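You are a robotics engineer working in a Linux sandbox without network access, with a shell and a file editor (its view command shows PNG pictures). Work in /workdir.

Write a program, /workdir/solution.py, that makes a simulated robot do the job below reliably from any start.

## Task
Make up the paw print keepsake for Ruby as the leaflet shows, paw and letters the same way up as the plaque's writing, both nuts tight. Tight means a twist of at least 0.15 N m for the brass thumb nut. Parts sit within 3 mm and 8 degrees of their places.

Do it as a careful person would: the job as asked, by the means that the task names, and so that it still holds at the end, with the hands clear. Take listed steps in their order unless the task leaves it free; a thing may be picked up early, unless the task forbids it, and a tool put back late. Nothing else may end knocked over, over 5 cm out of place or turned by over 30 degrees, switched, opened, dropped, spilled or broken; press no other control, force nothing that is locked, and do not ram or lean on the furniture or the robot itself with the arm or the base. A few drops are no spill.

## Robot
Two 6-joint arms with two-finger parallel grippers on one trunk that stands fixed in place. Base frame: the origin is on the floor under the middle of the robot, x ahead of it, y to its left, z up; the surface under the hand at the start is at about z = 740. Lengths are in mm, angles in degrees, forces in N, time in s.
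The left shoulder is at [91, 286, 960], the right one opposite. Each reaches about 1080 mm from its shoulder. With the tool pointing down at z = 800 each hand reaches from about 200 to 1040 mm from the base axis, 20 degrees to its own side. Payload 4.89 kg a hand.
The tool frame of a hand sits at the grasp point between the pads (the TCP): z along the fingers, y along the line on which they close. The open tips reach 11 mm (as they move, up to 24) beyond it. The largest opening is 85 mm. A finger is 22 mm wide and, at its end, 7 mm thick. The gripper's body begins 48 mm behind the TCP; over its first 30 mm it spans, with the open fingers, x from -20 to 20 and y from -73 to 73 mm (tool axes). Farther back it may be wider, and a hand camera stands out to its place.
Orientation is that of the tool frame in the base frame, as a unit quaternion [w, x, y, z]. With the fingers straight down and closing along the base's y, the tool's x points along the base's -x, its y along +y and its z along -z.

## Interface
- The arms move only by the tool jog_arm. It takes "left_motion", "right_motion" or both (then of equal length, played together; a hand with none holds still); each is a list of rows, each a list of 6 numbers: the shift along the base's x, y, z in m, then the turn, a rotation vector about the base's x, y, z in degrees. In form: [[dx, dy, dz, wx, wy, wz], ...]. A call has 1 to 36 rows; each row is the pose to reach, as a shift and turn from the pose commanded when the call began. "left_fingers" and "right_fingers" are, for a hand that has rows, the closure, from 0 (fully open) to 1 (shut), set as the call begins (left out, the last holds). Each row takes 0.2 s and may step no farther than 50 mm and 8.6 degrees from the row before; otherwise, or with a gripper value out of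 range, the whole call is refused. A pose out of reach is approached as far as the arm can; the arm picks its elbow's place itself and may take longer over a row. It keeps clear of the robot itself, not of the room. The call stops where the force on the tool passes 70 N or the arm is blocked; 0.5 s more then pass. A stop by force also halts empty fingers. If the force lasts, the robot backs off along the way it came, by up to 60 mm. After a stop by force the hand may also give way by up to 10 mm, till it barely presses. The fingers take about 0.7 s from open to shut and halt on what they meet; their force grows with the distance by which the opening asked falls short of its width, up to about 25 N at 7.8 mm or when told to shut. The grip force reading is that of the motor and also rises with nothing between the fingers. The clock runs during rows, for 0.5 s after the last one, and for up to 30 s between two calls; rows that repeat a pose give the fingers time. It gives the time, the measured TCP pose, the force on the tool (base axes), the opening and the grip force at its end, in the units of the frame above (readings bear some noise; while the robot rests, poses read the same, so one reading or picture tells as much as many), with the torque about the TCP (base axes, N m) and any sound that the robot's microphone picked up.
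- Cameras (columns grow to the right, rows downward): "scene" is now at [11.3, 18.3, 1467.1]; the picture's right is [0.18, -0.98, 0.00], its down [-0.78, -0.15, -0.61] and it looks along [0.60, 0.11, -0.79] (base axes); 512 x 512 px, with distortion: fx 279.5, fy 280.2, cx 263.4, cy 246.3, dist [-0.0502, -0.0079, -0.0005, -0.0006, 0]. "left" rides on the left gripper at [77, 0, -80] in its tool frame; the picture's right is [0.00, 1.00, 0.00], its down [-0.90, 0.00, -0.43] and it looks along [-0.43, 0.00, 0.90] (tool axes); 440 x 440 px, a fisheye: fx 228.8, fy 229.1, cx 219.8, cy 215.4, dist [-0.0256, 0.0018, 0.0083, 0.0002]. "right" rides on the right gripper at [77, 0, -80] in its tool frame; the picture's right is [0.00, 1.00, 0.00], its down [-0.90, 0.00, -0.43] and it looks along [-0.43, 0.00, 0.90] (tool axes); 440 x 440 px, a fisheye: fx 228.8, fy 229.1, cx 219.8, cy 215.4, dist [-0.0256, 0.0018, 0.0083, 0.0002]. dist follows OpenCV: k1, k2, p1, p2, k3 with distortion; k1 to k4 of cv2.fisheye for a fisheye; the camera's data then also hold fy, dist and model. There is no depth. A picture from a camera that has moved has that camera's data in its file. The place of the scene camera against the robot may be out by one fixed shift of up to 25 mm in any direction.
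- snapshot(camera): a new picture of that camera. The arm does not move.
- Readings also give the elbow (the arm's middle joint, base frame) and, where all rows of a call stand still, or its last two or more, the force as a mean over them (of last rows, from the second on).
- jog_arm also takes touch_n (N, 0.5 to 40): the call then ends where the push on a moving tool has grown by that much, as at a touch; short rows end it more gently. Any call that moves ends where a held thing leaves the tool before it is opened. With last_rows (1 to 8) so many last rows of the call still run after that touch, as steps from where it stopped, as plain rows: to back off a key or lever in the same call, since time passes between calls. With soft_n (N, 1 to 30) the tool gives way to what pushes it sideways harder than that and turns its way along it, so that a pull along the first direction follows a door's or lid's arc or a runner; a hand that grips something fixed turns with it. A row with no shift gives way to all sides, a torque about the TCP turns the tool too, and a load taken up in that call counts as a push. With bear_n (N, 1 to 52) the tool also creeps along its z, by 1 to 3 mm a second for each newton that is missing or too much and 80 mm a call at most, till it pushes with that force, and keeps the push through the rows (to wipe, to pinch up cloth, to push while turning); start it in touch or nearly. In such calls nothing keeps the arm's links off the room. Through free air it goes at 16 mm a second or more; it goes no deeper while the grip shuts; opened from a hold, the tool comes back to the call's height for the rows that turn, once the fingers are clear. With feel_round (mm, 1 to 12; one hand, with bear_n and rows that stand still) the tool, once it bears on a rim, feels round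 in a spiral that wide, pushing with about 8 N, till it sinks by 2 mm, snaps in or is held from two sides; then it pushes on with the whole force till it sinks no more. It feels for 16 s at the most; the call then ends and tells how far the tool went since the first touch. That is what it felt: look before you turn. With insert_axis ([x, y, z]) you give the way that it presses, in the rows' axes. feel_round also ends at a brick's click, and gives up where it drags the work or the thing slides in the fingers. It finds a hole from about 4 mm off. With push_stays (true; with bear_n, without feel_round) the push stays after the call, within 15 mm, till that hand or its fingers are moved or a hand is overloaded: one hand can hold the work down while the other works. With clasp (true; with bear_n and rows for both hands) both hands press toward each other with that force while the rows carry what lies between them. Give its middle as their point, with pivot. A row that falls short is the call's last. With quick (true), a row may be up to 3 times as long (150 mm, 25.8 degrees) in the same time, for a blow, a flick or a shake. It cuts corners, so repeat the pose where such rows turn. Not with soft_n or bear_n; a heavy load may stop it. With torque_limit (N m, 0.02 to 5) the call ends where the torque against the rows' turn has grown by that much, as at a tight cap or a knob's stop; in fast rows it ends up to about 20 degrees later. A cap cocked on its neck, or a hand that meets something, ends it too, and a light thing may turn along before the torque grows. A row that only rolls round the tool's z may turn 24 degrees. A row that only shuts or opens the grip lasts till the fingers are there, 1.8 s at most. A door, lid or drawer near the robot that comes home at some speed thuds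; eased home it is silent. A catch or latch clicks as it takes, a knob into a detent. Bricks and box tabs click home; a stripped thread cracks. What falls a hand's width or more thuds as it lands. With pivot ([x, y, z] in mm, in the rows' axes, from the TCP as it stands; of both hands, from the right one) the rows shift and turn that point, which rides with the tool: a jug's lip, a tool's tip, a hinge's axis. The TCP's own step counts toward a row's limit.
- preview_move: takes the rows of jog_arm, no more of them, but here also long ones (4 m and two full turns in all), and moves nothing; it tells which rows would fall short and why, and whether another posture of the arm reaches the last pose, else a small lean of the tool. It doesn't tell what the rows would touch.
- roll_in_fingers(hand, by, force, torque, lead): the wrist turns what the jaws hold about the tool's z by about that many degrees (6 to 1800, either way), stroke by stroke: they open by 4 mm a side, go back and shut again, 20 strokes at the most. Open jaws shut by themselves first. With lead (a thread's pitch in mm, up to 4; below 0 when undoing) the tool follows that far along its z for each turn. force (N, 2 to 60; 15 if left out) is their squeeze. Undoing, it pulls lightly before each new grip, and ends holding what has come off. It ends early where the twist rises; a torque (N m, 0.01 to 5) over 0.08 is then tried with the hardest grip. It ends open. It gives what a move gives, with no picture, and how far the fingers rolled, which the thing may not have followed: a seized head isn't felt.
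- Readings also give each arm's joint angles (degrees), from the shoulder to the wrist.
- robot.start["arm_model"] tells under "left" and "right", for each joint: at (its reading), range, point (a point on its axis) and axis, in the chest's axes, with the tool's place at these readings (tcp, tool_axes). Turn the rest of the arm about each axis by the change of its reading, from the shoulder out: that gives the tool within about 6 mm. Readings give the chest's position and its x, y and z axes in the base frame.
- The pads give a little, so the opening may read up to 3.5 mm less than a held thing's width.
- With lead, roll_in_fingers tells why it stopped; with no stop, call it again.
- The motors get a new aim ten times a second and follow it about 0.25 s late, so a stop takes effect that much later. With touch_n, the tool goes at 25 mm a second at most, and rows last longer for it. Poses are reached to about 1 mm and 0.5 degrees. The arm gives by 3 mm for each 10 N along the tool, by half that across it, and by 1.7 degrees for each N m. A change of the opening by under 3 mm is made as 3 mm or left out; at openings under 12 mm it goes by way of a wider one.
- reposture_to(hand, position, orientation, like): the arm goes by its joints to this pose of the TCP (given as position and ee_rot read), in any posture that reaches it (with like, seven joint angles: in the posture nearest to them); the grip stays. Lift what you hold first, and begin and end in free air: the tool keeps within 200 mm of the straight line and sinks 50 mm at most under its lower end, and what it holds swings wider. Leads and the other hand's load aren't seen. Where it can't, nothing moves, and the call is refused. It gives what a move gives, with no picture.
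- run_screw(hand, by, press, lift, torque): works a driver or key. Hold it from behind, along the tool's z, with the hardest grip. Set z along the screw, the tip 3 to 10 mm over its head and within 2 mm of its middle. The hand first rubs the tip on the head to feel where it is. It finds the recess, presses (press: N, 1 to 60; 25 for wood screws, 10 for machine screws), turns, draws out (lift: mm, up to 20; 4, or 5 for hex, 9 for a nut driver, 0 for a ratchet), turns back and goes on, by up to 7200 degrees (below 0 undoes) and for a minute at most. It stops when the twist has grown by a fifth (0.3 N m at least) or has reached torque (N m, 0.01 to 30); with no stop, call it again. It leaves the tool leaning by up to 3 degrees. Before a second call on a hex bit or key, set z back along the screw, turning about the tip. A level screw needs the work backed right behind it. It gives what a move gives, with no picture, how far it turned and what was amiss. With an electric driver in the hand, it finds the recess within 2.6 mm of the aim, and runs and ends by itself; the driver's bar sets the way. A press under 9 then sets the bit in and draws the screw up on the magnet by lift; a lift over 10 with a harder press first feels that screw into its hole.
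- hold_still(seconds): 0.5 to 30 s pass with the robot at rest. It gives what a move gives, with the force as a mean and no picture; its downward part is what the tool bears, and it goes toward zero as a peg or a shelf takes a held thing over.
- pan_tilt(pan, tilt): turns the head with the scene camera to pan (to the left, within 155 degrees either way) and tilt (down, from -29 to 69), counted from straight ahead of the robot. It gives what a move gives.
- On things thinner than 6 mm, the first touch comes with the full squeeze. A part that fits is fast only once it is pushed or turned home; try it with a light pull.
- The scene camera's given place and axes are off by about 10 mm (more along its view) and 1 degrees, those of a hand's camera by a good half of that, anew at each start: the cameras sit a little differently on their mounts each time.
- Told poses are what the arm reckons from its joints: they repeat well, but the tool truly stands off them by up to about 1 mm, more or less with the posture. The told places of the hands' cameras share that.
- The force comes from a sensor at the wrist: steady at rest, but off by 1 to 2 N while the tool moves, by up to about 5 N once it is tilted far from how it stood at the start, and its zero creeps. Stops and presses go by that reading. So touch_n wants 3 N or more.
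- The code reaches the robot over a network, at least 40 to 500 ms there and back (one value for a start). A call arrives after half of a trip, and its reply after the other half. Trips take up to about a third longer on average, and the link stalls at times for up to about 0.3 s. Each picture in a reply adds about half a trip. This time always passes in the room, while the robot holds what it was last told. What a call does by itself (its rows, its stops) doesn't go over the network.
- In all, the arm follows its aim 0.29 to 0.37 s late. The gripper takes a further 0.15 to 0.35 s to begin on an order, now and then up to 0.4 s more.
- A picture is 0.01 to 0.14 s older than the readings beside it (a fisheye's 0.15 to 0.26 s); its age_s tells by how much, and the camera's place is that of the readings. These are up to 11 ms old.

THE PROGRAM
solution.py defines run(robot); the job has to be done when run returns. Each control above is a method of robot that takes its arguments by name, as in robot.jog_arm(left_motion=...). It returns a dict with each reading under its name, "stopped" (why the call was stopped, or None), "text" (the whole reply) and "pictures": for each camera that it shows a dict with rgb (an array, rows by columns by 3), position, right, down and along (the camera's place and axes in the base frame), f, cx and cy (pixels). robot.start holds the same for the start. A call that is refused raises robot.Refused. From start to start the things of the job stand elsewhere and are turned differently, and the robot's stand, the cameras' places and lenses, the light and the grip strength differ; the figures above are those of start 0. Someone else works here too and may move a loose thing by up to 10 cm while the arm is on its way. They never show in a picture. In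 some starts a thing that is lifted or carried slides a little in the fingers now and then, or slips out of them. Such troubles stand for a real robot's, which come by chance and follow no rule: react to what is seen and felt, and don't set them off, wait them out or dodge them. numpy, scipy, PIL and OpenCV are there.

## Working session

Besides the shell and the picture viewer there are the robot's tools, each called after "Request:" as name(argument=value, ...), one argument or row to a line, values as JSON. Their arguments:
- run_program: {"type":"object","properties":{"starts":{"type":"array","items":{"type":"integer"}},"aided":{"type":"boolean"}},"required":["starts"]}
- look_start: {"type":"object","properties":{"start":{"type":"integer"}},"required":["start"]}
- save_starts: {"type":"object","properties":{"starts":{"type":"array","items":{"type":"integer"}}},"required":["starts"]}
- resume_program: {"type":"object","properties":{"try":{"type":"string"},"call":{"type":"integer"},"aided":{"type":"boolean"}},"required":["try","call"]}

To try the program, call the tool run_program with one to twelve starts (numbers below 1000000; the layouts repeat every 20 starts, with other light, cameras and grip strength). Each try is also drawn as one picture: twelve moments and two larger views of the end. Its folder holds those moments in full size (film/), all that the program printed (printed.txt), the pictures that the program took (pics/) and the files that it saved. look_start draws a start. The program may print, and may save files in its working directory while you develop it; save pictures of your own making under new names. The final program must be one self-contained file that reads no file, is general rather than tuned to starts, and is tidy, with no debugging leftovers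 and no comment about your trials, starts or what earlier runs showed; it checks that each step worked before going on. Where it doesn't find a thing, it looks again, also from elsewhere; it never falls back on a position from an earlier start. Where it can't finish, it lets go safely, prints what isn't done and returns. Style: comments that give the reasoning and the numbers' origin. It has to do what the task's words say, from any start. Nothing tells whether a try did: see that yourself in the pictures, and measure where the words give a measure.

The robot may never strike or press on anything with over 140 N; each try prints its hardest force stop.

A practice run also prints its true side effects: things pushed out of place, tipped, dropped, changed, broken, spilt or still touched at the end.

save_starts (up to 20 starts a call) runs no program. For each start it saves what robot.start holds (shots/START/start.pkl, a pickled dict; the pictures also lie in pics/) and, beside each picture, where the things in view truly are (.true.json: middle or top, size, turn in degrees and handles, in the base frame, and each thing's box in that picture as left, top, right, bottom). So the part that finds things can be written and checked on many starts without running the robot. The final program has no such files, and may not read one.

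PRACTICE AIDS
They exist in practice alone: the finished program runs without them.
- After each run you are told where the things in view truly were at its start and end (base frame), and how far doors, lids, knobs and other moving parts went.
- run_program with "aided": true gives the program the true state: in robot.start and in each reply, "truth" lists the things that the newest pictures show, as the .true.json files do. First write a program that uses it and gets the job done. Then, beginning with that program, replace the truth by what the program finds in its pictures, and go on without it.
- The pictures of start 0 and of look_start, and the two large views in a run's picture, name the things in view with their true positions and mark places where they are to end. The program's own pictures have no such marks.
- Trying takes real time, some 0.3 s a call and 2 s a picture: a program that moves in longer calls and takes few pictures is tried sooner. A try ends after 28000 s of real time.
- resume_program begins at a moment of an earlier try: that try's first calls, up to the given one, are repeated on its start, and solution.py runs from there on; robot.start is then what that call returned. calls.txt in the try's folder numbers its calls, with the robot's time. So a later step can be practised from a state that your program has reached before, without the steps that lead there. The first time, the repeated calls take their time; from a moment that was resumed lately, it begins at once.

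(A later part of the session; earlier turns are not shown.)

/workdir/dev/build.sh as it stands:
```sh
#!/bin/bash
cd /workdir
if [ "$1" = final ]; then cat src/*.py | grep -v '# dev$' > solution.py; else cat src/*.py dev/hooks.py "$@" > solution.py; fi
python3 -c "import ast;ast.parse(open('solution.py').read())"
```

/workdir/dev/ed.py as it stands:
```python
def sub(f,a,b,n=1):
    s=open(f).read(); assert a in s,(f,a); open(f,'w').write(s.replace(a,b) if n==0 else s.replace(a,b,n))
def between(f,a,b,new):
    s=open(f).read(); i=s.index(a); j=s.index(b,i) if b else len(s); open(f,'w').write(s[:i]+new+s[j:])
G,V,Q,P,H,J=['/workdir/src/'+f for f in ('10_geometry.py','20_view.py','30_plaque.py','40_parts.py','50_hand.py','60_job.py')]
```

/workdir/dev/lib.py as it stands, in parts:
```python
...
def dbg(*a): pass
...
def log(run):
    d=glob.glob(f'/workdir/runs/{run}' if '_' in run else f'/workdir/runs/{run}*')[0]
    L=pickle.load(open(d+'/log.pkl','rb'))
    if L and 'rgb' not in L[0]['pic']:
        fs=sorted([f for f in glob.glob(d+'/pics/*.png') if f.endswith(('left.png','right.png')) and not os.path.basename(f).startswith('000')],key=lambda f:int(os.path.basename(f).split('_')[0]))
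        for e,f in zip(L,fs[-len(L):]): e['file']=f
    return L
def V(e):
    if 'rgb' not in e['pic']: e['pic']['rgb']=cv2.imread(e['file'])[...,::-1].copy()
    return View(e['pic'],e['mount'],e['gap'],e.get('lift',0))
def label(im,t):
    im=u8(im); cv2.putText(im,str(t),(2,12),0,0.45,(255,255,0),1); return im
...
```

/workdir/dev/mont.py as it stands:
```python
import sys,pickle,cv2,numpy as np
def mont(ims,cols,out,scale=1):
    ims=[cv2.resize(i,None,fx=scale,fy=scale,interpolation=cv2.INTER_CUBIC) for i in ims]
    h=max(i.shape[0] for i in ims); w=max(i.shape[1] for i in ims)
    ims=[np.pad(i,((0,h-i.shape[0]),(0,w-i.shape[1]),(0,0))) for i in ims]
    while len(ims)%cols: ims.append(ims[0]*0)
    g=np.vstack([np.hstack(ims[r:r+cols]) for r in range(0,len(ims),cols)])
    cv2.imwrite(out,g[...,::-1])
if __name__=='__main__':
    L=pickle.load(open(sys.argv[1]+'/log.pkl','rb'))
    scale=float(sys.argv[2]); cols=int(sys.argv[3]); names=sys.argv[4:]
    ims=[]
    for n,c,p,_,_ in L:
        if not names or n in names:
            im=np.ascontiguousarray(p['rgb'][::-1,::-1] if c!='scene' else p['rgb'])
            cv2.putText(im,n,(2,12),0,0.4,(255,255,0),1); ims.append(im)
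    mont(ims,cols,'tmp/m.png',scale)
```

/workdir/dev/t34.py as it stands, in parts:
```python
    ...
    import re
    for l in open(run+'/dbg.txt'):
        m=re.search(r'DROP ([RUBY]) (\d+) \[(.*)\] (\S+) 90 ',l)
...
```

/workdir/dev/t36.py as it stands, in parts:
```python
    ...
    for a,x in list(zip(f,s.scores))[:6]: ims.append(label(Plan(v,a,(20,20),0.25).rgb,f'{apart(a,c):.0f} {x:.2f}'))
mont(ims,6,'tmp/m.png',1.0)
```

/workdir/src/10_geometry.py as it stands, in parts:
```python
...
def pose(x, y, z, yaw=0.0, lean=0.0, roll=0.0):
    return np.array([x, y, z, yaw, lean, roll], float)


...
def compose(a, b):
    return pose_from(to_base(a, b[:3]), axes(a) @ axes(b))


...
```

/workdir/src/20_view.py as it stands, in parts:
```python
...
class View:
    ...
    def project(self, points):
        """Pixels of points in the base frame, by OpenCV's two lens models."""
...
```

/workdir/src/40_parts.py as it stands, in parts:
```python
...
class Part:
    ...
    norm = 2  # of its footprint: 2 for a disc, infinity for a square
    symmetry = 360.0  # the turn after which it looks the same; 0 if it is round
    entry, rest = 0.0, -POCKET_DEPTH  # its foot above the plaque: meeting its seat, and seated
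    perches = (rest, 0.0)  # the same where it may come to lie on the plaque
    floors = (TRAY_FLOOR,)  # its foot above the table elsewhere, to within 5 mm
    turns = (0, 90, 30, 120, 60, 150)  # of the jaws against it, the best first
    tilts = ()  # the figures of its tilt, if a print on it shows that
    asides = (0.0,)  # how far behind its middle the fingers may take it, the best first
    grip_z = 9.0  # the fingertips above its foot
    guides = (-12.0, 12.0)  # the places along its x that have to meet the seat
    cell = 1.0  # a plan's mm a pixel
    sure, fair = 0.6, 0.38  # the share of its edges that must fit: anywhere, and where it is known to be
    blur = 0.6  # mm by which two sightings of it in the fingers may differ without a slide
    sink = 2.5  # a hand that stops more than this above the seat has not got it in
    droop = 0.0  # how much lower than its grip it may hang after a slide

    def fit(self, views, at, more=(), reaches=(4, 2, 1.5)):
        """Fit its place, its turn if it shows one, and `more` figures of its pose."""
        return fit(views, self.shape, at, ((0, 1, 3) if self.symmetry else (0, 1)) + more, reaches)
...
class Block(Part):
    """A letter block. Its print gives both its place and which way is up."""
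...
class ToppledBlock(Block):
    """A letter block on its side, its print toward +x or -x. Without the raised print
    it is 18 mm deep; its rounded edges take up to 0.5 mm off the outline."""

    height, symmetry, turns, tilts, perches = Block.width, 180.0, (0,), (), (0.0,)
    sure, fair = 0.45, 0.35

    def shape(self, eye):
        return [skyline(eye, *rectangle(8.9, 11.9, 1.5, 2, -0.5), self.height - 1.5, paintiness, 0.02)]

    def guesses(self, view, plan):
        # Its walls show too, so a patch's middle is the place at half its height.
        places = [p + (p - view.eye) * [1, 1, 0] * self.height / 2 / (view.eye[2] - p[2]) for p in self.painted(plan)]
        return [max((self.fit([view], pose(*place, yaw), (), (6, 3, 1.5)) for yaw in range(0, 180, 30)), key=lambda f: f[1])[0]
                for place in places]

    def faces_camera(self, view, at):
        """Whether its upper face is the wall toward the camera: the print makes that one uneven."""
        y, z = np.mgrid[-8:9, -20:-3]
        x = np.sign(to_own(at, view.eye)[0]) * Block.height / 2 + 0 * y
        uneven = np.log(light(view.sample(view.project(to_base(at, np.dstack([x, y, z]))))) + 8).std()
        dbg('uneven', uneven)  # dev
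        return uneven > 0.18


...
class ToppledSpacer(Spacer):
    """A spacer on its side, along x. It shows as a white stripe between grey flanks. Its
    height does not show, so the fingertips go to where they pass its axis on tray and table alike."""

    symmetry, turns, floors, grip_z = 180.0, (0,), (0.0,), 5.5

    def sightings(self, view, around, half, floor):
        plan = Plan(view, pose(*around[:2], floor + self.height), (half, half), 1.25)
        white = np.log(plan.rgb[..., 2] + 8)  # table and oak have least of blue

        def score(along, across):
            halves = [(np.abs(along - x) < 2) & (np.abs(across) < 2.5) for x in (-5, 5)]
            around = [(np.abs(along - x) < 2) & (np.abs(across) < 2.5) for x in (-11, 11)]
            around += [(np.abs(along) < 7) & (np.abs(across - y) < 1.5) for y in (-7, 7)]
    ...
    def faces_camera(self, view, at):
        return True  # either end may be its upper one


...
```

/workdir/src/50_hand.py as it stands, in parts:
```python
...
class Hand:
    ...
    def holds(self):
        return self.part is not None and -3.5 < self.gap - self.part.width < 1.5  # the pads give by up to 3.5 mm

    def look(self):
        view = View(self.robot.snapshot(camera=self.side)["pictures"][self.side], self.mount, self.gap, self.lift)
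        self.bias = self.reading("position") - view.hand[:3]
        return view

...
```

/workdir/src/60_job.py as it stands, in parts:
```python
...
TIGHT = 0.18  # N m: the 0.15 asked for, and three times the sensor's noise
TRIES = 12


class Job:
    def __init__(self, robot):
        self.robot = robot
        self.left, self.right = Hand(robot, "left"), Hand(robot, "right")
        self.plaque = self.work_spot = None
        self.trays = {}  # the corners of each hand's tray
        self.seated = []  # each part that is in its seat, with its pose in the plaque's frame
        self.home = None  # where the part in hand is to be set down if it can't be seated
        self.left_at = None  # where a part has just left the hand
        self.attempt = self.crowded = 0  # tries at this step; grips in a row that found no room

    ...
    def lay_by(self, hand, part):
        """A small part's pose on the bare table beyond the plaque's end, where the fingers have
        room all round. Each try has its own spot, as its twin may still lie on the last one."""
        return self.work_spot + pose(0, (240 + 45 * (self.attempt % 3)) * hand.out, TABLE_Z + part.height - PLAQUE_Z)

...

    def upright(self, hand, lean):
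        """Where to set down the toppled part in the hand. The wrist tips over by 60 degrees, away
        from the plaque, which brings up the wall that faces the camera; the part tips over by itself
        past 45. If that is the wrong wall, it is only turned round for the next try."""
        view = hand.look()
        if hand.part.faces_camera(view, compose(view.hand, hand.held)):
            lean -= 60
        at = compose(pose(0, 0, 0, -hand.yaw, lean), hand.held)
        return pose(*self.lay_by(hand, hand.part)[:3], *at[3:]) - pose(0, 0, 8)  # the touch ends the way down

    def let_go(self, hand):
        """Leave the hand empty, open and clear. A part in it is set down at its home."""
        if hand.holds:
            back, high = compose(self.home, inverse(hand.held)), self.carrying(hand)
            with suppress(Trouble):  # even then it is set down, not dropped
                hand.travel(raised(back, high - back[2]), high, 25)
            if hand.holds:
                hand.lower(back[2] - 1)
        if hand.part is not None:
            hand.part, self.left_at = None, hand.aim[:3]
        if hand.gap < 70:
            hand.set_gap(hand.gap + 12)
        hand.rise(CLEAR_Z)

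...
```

Request:
run_program(
  starts=[320,325,331,333],
  aided=true,
)

```text
start 320: the program ran to its end; ended at 2155 s after 850 calls; force stops 0; side effects: none; picture: runs/038_start320/film.png
truly, at the start (base frame, mm): oak plaque middle [848.0, 162.0, 767.0], turned -7.0 degrees; paw cast middle [905.0, 520.0, 752.0], turned -90.0 degrees; red letter block middle [790.0, 420.0, 753.0], turned -82.0 degrees; yellow letter block middle [795.0, 542.0, 753.0], turned -96.0 degrees; green letter block middle [900.0, 422.0, 753.0], turned -100.0 degrees; blue letter block middle [820.0, 480.0, 753.0], turned -85.0 degrees; acrylic pane middle [901.0, -121.0, 758.0], turned -89.0 degrees; spacer sleeve middle [793.0, -27.0, 752.0], turned -89.0 degrees; spacer sleeve middle [794.0, -87.0, 752.0], turned -89.0 degrees; brass thumb nut middle [794.0, -152.0, 751.0], turned -89.0 degrees; brass thumb nut middle [795.0, -214.0, 751.0], turned -89.0 degrees; keepsake parts tray middle [839.0, -122.0, 747.0], turned -89.0 degrees
truly, at the end (base frame, mm): oak plaque middle [556.0, 87.0, 767.0], turned -86.0 degrees; paw cast middle [551.0, 152.0, 761.0], turned -85.0 degrees; red letter block middle [555.0, 99.0, 762.0], turned -86.0 degrees; yellow letter block middle [558.0, 67.0, 762.0], turned -86.0 degrees; green letter block middle [560.0, 36.0, 762.0], turned -85.0 degrees; blue letter block middle [563.0, 5.0, 762.0], turned -86.0 degrees; acrylic pane middle [901.0, -121.0, 758.0], turned -89.0 degrees; spacer sleeve middle [565.0, -27.0, 768.0], turned -2.0 degrees; spacer sleeve middle [547.0, 201.0, 768.0], turned 173.0 degrees; brass thumb nut middle [794.0, -152.0, 751.0], turned -89.0 degrees; brass thumb nut middle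 [795.0, -214.0, 751.0], turned -89.0 degrees; keepsake parts tray middle [839.0, -122.0, 747.0], turned -89.0 degrees; teal t-shirt middle [684.0, 796.0, 786.0], its own corners (two of the hem, then the upper outer ends) [[641.0, 697.0, 742.0], [660.0, 730.0, 741.0], [724.0, 699.0, 770.0], [710.0, 700.0, 744.0]], the middle of its top edge [706.0, 855.0, 819.0], 13% lying open
Try 1 of 16: INJECTED ('R', 1).
Try 2 of 16: the letter R lies on its side.
Try 3 of 16: the letter R lies on its side.
Try 1 of 16: INJECTED ('U', 2).
Try 2 of 16: the letter U lies on its side.
Try 1 of 16: INJECTED ('B', 3).
Try 2 of 16: the letter B lies on its side.
Try 3 of 16: the letter B lies on its side.
Try 1 of 16: INJECTED ('Y', 4).
Try 2 of 16: the letter Y lies on its side.
Try 3 of 16: the letter Y lies on its side.
Try 1 of 16: the right hand was kept short of its aim.
Try 2 of 16: INJECTED ('spacer', 5).
Try 3 of 16: the fingers met something beside the spacer.
Try 4 of 16: INJECTED ('spacer', 5).
Try 5 of 16: the spacer lies on its side.
Try 6 of 16: the spacer does not go into its seat.
Try 1 of 16: the fingers met something beside the spacer.
Try 2 of 16: the fingers met something beside the spacer.
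Try 3 of 16: the fingers met something beside the spacer.
Try 4 of 16: the fingers met something beside the spacer.
Try 5 of 16: the spacer lies on its side.
Try 6 of 16: INJECTED ('spacer', 6).
Try 7 of 16: INJECTED ('spacer', 6).
reached the pane

start 325: the program ran to its end; ended at 2887 s after 944 calls; force stops 0; side effects: none; picture: runs/038_start325/film.png
truly, at the start (base frame, mm): oak plaque middle [905.0, 58.0, 767.0], turned 97.0 degrees; paw cast middle [956.0, 372.0, 752.0], turned -89.0 degrees; red letter block middle [842.0, 270.0, 753.0], turned -81.0 degrees; yellow letter block middle [846.0, 392.0, 753.0], turned -95.0 degrees; green letter block middle [952.0, 274.0, 753.0], turned -99.0 degrees; blue letter block middle [872.0, 331.0, 753.0], turned -84.0 degrees; acrylic pane middle [955.0, -290.0, 758.0], turned -98.0 degrees; spacer sleeve middle [862.0, -181.0, 752.0], turned -98.0 degrees; spacer sleeve middle [854.0, -241.0, 752.0], turned -98.0 degrees; brass thumb nut middle [845.0, -305.0, 751.0], turned -98.0 degrees; brass thumb nut middle [836.0, -366.0, 751.0], turned -98.0 degrees; keepsake parts tray middle [893.0, -281.0, 747.0], turned -98.0 degrees; keepsake parts tray middle [902.0, 331.0, 746.0], turned -89.0 degrees
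truly, at the end (base frame, mm): oak plaque middle [600.0, 31.0, 767.0], turned -91.0 degrees; paw cast middle [601.0, 96.0, 761.0], turned -90.0 degrees; red letter block middle [601.0, 44.0, 762.0], turned -91.0 degrees; yellow letter block middle [600.0, 12.0, 762.0], turned -90.0 degrees; green letter block middle [600.0, -19.0, 762.0], turned -90.0 degrees; blue letter block middle [600.0, -51.0, 762.0], turned -91.0 degrees; acrylic pane middle [955.0, -290.0, 758.0], turned -98.0 degrees; spacer sleeve middle [604.0, -53.0, 779.0], turned 10.0 degrees; spacer sleeve middle [602.0, 144.0, 768.0], turned -93.0 degrees; brass thumb nut middle [845.0, -305.0, 751.0], turned -98.0 degrees; brass thumb nut middle [836.0, -366.0, 751.0], turned -98.0 degrees; teal t-shirt middle [734.0, 646.0, 786.0], its own corners (two of the hem, then the upper outer ends) [[691.0, 547.0, 742.0], [710.0, 580.0, 741.0], [774.0, 549.0, 770.0], [760.0, 550.0, 744.0]], the middle of its top edge [756.0, 705.0, 819.0], 13% lying open
Try 1 of 16: INJECTED ('R', 1).
Try 2 of 16: the letter R lies on its side.
Try 3 of 16: the letter R lies on its side.
Try 1 of 16: INJECTED ('U', 2).
Try 1 of 16: INJECTED ('B', 3).
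Try 2 of 16: the letter B lies on its side.
Try 3 of 16: the letter B lies on its side.
Try 4 of 16: the letter B lies on its side.
Try 5 of 16: the letter B lies on its side.
Try 6 of 16: the letter B lies on its side.
Try 1 of 16: the left hand was kept short of its aim.
Try 2 of 16: INJECTED ('Y', 4).
Try 3 of 16: the letter Y lies on its side.
Try 4 of 16: the letter Y lies on its side.
Try 1 of 16: the right hand was kept short of its aim.
Try 2 of 16: INJECTED ('spacer', 5).
Try 3 of 16: INJECTED ('spacer', 5).
Try 4 of 16: the spacer lies on its side.
Try 5 of 16: the right hand was stopped in row 7 (right hand): the held thing left the tool; the commanded pose is now the measured one.
Try 1 of 16: the spacer is not to be seen.
Try 2 of 16: the spacer is not where it was seen.
Try 3 of 16: the spacer is not where it was seen.
Try 4 of 16: the spacer is not to be seen.
Try 5 of 16: the spacer is not to be seen.
Try 6 of 16: the spacer is not to be seen.
Try 7 of 16: the spacer is not to be seen.
Try 8 of 16: the spacer is not to be seen.
Try 9 of 16: the spacer is not where it was seen.
Try 10 of 16: the spacer is not to be seen.
Try 11 of 16: the spacer is not to be seen.
Try 12 of 16: the spacer is not where it was seen.
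Try 13 of 16: the spacer is not to be seen.
Try 14 of 16: the spacer is not to be seen.
Try 15 of 16: the spacer is not to be seen.
Try 16 of 16: the spacer is not to be seen.
Not finished: 16 tries at one step failed.

start 331: the program ran to its end; ended at 2911 s after 1250 calls; force stops 0; side effects: none; picture: runs/038_start331/film.png
truly, at the start (base frame, mm): oak plaque middle [827.0, 244.0, 767.0], turned -27.0 degrees; paw cast middle [959.0, 516.0, 752.0], turned -92.0 degrees; red letter block middle [841.0, 419.0, 753.0], turned -84.0 degrees; yellow letter block middle [850.0, 541.0, 753.0], turned -98.0 degrees; green letter block middle [951.0, 418.0, 753.0], turned -102.0 degrees; blue letter block middle [873.0, 479.0, 753.0], turned -87.0 degrees; acrylic pane middle [949.0, -85.0, 758.0], turned -89.0 degrees; spacer sleeve middle [840.0, 8.0, 752.0], turned -89.0 degrees; spacer sleeve middle [841.0, -52.0, 752.0], turned -89.0 degrees; brass thumb nut middle [842.0, -117.0, 751.0], turned -89.0 degrees; brass thumb nut middle [843.0, -179.0, 751.0], turned -89.0 degrees
truly, at the end (base frame, mm): oak plaque middle [598.0, 70.0, 767.0], turned -90.0 degrees; paw cast middle [599.0, 135.0, 761.0], turned -91.0 degrees; red letter block middle [599.0, 82.0, 762.0], turned -91.0 degrees; yellow letter block middle [598.0, 51.0, 762.0], turned -90.0 degrees; green letter block middle [598.0, 20.0, 762.0], turned -91.0 degrees; blue letter block middle [598.0, -11.0, 762.0], turned -90.0 degrees; acrylic pane middle [949.0, -85.0, 758.0], turned -89.0 degrees; spacer sleeve middle [581.0, -79.0, 747.0], turned 159.0 degrees; spacer sleeve middle [600.0, 184.0, 768.0], turned -23.0 degrees; brass thumb nut middle [842.0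, -117.0, 751.0], turned -89.0 degrees; brass thumb nut middle [843.0, -179.0, 751.0], turned -89.0 degrees; teal t-shirt middle [734.0, 796.0, 786.0], its own corners (two of the hem, then the upper outer ends) [[691.0, 698.0, 742.0], [710.0, 730.0, 741.0], [774.0, 700.0, 770.0], [759.0, 700.0, 744.0]], the middle of its top edge [755.0, 855.0, 819.0], 13% lying open
Try 1 of 16: INJECTED ('R', 1).
Try 2 of 16: the letter R lies on its side.
Try 3 of 16: the letter R lies on its side.
Try 4 of 16: the letter R is not where it was seen.
Try 5 of 16: the letter R lies on its side.
Try 6 of 16: the letter R lies on its side.
Try 7 of 16: the letter R lies on its side.
Try 1 of 16: INJECTED ('U', 2).
Try 2 of 16: the letter U lies on its side.
Try 3 of 16: the letter U lies on its side.
Try 1 of 16: INJECTED ('B', 3).
Try 2 of 16: the letter B lies on its side.
Try 3 of 16: the letter B is not where it was seen.
Try 4 of 16: the letter B lies on its side.
Try 5 of 16: the letter B lies on its side.
Try 6 of 16: the letter B is not where it was seen.
Try 7 of 16: the letter B lies on its side.
Try 1 of 16: INJECTED ('Y', 4).
Try 2 of 16: the letter Y lies on its side.
Try 3 of 16: the letter Y lies on its side.
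Try 4 of 16: the letter Y lies on its side.
Try 5 of 16: the letter Y lies on its side.
Try 6 of 16: the letter Y lies on its side.
Try 7 of 16: the letter Y lies on its side.
Try 8 of 16: the left hand was stopped in row 5 (left hand): the held thing left the tool; the commanded pose is now the measured one.
Try 9 of 16: the letter Y lies on its side.
Try 10 of 16: the letter Y lies on its side.
Try 1 of 16: the right hand was kept short of its aim.
Try 2 of 16: the right hand was kept short of its aim.
Try 3 of 16: INJECTED ('spacer', 5).
Try 4 of 16: the fingers missed the spacer.
Try 5 of 16: the spacer lies on its side.
Try 6 of 16: INJECTED ('spacer', 5).
Try 7 of 16: the spacer lies on its side.
Try 1 of 16: INJECTED ('spacer', 6).
Try 2 of 16: the fingers missed the spacer.
Try 3 of 16: the spacer lies on its side.
Try 4 of 16: INJECTED ('spacer', 6).
Try 5 of 16: the fingers met something beside the spacer.
Try 6 of 16: the fingers met something beside the spacer.
Try 7 of 16: the fingers met something beside the spacer.
Try 8 of 16: the fingers met something beside the spacer.
Try 9 of 16: the fingers met something beside the spacer.
Try 10 of 16: the fingers met something beside the spacer.
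Try 11 of 16: the fingers met something beside the spacer.
Try 12 of 16: the fingers met something beside the spacer.
Try 13 of 16: the spacer is not where it was seen.
Try 14 of 16: the fingers met something beside the spacer.
Try 15 of 16: the fingers met something beside the spacer.
Try 16 of 16: the spacer is not where it was seen.
Not finished: 16 tries at one step failed.

start 333: the program ran to its end; ended at 1467 s after 690 calls; force stops 0; side effects: none; picture: runs/038_start333/film.png
truly, at the start (base frame, mm): oak plaque middle [884.0, 10.0, 767.0], turned 119.0 degrees; paw cast middle [905.0, 320.0, 752.0], turned -90.0 degrees; red letter block middle [790.0, 220.0, 753.0], turned -82.0 degrees; yellow letter block middle [795.0, 342.0, 753.0], turned -96.0 degrees; green letter block middle [900.0, 222.0, 753.0], turned -100.0 degrees; blue letter block middle [820.0, 280.0, 753.0], turned -85.0 degrees; acrylic pane middle [907.0, -330.0, 758.0], turned -99.0 degrees; spacer sleeve middle [816.0, -220.0, 752.0], turned -99.0 degrees; spacer sleeve middle [807.0, -279.0, 752.0], turned -99.0 degrees; brass thumb nut middle [797.0, -344.0, 751.0], turned -99.0 degrees; brass thumb nut middle [788.0, -405.0, 751.0], turned -99.0 degrees; keepsake parts tray middle [846.0, -321.0, 747.0], turned -99.0 degrees
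truly, at the end (base frame, mm): oak plaque middle [561.0, -14.0, 767.0], turned -91.0 degrees; paw cast middle [562.0, 51.0, 761.0], turned -91.0 degrees; red letter block middle [561.0, -2.0, 762.0], turned -91.0 degrees; yellow letter block middle [561.0, -33.0, 762.0], turned -91.0 degrees; green letter block middle [560.0, -64.0, 762.0], turned -92.0 degrees; blue letter block middle [559.0, -96.0, 762.0], turned -91.0 degrees; acrylic pane middle [907.0, -330.0, 758.0], turned -99.0 degrees; spacer sleeve middle [563.0, 100.0, 768.0], turned -25.0 degrees; spacer sleeve middle [559.0, -128.0, 768.0], turned 49.0 degrees; brass thumb nut middle [797.0, -344.0, 751.0], turned -99.0 degrees; teal t-shirt middle [684.0, 596.0, 786.0], its own corners (two of the hem, then the upper outer ends) [[641.0, 497.0, 742.0], [660.0, 530.0, 741.0], [724.0, 499.0, 770.0], [710.0, 500.0, 744.0]], the middle of its top edge [706.0, 655.0, 819.0], 13% lying open; keepsake parts tray middle [846.0, -321.0, 747.0], turned -99.0 degrees
Try 1 of 16: INJECTED ('R', 1).
Try 2 of 16: the letter R lies on its side.
Try 1 of 16: INJECTED ('U', 2).
Try 1 of 16: INJECTED ('B', 3).
Try 2 of 16: the letter B lies on its side.
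Try 3 of 16: the letter B is not where it was seen.
Try 4 of 16: the letter B lies on its side.
Try 1 of 16: INJECTED ('Y', 4).
Try 2 of 16: the letter Y lies on its side.
Try 1 of 16: INJECTED ('spacer', 5).
Try 2 of 16: the spacer lies on its side.
Try 3 of 16: INJECTED ('spacer', 5).
Try 4 of 16: the fingers met something beside the spacer.
Try 5 of 16: INJECTED ('spacer', 5).
Try 1 of 16: the spacer lies on its side.
Try 2 of 16: INJECTED ('spacer', 6).
Try 3 of 16: the spacer lies on its side.
Try 4 of 16: the spacer lies on its side.
Try 5 of 16: INJECTED ('spacer', 6).
reached the pane
```

```bash
cd /workdir; cat > dev/t37.py <<'E'
from lib import *
import re
NM={'R':'red','U':'yellow','B':'green','Y':'blue'}
ims=[]
for run in sorted(glob.glob('runs/038*')):
    L=log(os.path.basename(run))
    for l in open(run+'/dbg.txt'):
        m=re.search(r'#(\d+) .*uneven (\S+)',l)
        if not m: continue
        e=L[int(m[1])]; v=V(e); p=v.project(compose(v.hand,e['held'])[:3]-[0,0,12]).astype(int); b=40
        ims.append(label(v.rgb[p[1]-b:p[1]+b,p[0]-b:p[0]+b][::-1,::-1].repeat(2,0).repeat(2,1)[20:-20,20:-20],f"{run[-3:]} {m[1]} {m[2]}"))
mont(ims,11,'tmp/m.png',1.0)
E
python3 dev/t37.py; grep -h -A1 " short " runs/038*/dbg.txt | grep short | cut -c1-260
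```

```text
[1042 #103 c475] short right 16 aim [551.98 115.99 829.57  45.   -65.     0.  ] pose [645.08  59.55 830.05  62.41 -39.54  -0.1 ] [34.7, 81.3, 0.0, 1.2, 46.5, 107.4, -22.1] t: 1042.0|left_position: [449.4, 559.3, 1020.5]|left_ee_rot: [0.0, -0.002, 1.0, 0.0]|lef
[1042 #103 c475] PRINT Try 1 of 16: the right hand was kept short of its aim.
[844 #93 c411] short left 15 aim [751.18 272.89 834.28 -45.   -65.     0.  ] pose [764.   279.82 834.27 -49.32 -57.51   0.34] [10.8, 83.5, 0.0, 1.4, 34.2, 122.0, -23.2] t: 844.0|left_position: [763.3, 280.1, 835.0]|left_ee_rot: [-0.436, 0.367, 0.796, 0.203]|le
[844 #93 c411] PRINT Try 1 of 16: the left hand was kept short of its aim.
[1121 #121 c546] short right 16 aim [ 748.32 -138.87  829.56   45.    -65.      0.  ] pose [ 787.1  -153.91  829.03   60.88  -42.11    0.02] [18.3, 81.4, 0.0, 2.6, 50.4, 117.0, -34.3] t: 1121.1|left_position: [449.5, 560.8, 1020.6]|left_ee_rot: [-0.003, 0.003,
[1121 #121 c546] PRINT Try 1 of 16: the right hand was kept short of its aim.
[1436 #143 c665] short right 3 aim [600.39 144.15 809.47  90.    -0.24  -0.08] pose [602.29 144.85 787.87  90.4   -0.08  -0.08] [36.3, 51.3, 0.0, 68.7, 120.0, 90.1, -54.1] t: 1435.9|left_position: [449.4, 560.8, 1020.7]|left_ee_rot: [-0.003, -0.002, 1.0, 0.0]|
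[1790 #169 c804] short right 20 aim [527.48 176.11 829.57  45.   -65.    -0.  ] pose [677.21  65.24 830.25  66.34 -33.49  -0.48] [33.9, 80.4, 0.0, 2.1, 53.5, 107.7, -28.1] t: 1790.3|left_position: [450.0, 557.9, 1021.0]|left_ee_rot: [-0.002, -0.001, 1.0, -0.00
[1790 #169 c804] PRINT Try 1 of 16: the right hand was kept short of its aim.
[1858 #173 c830] short right 16 aim [518.28  77.01 829.57  45.   -65.    -0.  ] pose [522.73  56.4  829.18  49.27 -59.74   0.39] [37.8, 83.0, 0.0, 2.9, 26.6, 99.5, -5.8] t: 1858.4|left_position: [449.9, 557.9, 1021.0]|left_ee_rot: [-0.002, -0.001, 1.0, -0.001]
[1858 #173 c830] PRINT Try 2 of 16: the right hand was kept short of its aim.
[1094 #115 c536] short right 3 aim [563.76  96.71 810.74  88.7   -0.09   0.57] pose [562.86  99.61 788.24  87.89  -0.33   0.16] [35.3, 44.4, 0.0, 82.2, 126.2, 90.1, -52.6] t: 1094.5|left_position: [450.4, 559.4, 1020.2]|left_ee_rot: [0.0, 0.0, 1.0, -0.001]|lef
```

View /workdir/tmp/m.png

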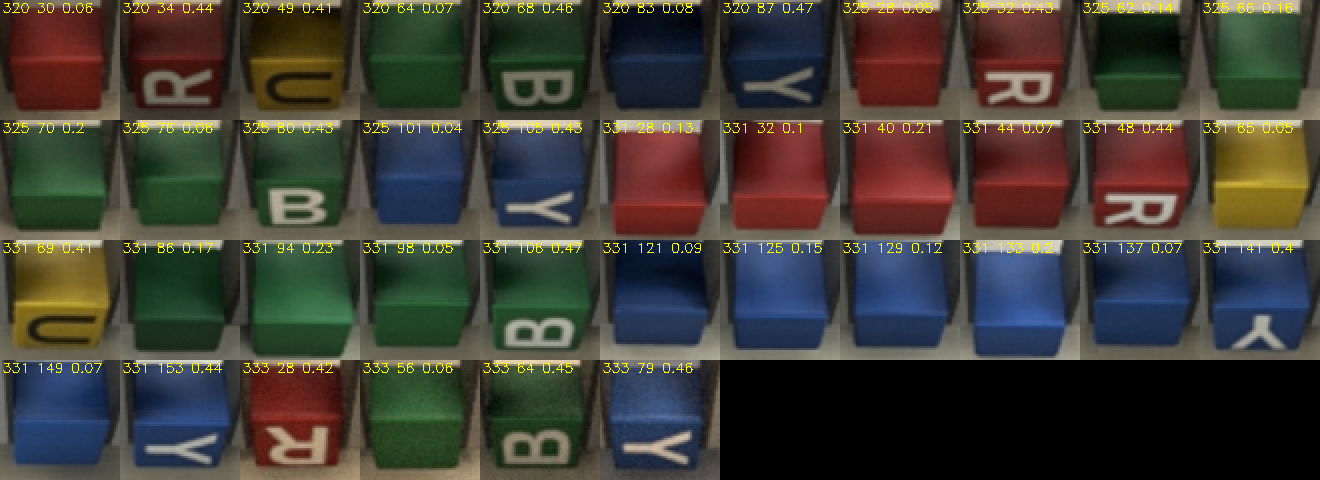

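```bash
cd /workdir; python3 - <<'E'
exec(open('dev/ed.py').read())
sub(P,'''    height, symmetry, turns, tilts, perches = Block.width, 180.0, (0,), (), (0.0,)
    sure, fair = 0.45, 0.35
''','''    height, symmetry, tilts, perches = Block.width, 180.0, (), (0.0,)
    sure, fair, give = 0.45, 0.35, 9.0  # the jaws may have to take it by its depth
''')
sub(P,'''        """Whether its upper face is the wall toward the camera: the print makes that one uneven."""''','''        """Whether its upper face is the wall toward the camera. With the print, a wall's
        brightness spreads by 0.4; without, by 0.1."""''')
sub(P,"        return uneven > 0.18\n","        return uneven > 0.28\n")
sub(P,"    symmetry, turns, floors, grip_z = 180.0, (0,), (0.0,), 5.5\n","    symmetry, turns, asides, floors, grip_z = 180.0, (0, 90), (0.0, 7.0, -7.0), (0.0,), 5.5\n")
sub(P,'''    grip_z = 9.0  # the fingertips above its foot
''','''    grip_z = 9.0  # the fingertips above its foot
    give = 3.5  # how much less than its width the opening may read
''')
sub(H,"-3.5 < self.gap - self.part.width < 1.5  # the pads give by up to 3.5 mm","-self.part.give < self.gap - self.part.width < 1.5")
between(J,'    def upright(','    def let_go(','''    def upright(self, hand, lean):
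        """Where to set down the toppled part in the hand. The wrist tips over by 60 degrees, away from
        the plaque, which brings up the wall that faces the camera; past 45 the part falls on by itself.
        If that is the wrong wall, it is first only turned round. If both are, it lies on its head."""
        view = hand.look()
        self.turned = not (self.turned or hand.part.faces_camera(view, compose(view.hand, hand.held)))
        at = compose(pose(0, 0, 0, -hand.yaw, lean if self.turned else lean - 60), hand.held)
        return pose(*self.lay_by(hand, hand.part)[:3], *at[3:]) - pose(0, 0, 8)  # the touch ends the way down

''')
sub(J,'''        self.attempt = self.crowded = 0''','''        self.turned = False  # whether the last toppled part was only turned round
        self.attempt = self.crowded = 0''')
sub(J,"TRIES = 12\n","TRIES = 16  # standing up a part that lies on its head takes five\n")
E
grep -n "holds" src/60_job.py; dev/build.sh
```

```text
131:            if self.track_plaque(view, [(hand.part, compose(view.hand, hand.held))] if hand.holds else []):
243:        if not hand.holds:
298:        if hand.holds:
302:            if hand.holds:
313:        """The hand's pose that holds its part at that x on the plaque, the foot that far above it."""
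330:            if not hand.holds:
466:        print(f"The {hand.side} nut holds {min(corners[-6:]):.2f} N m.")
```

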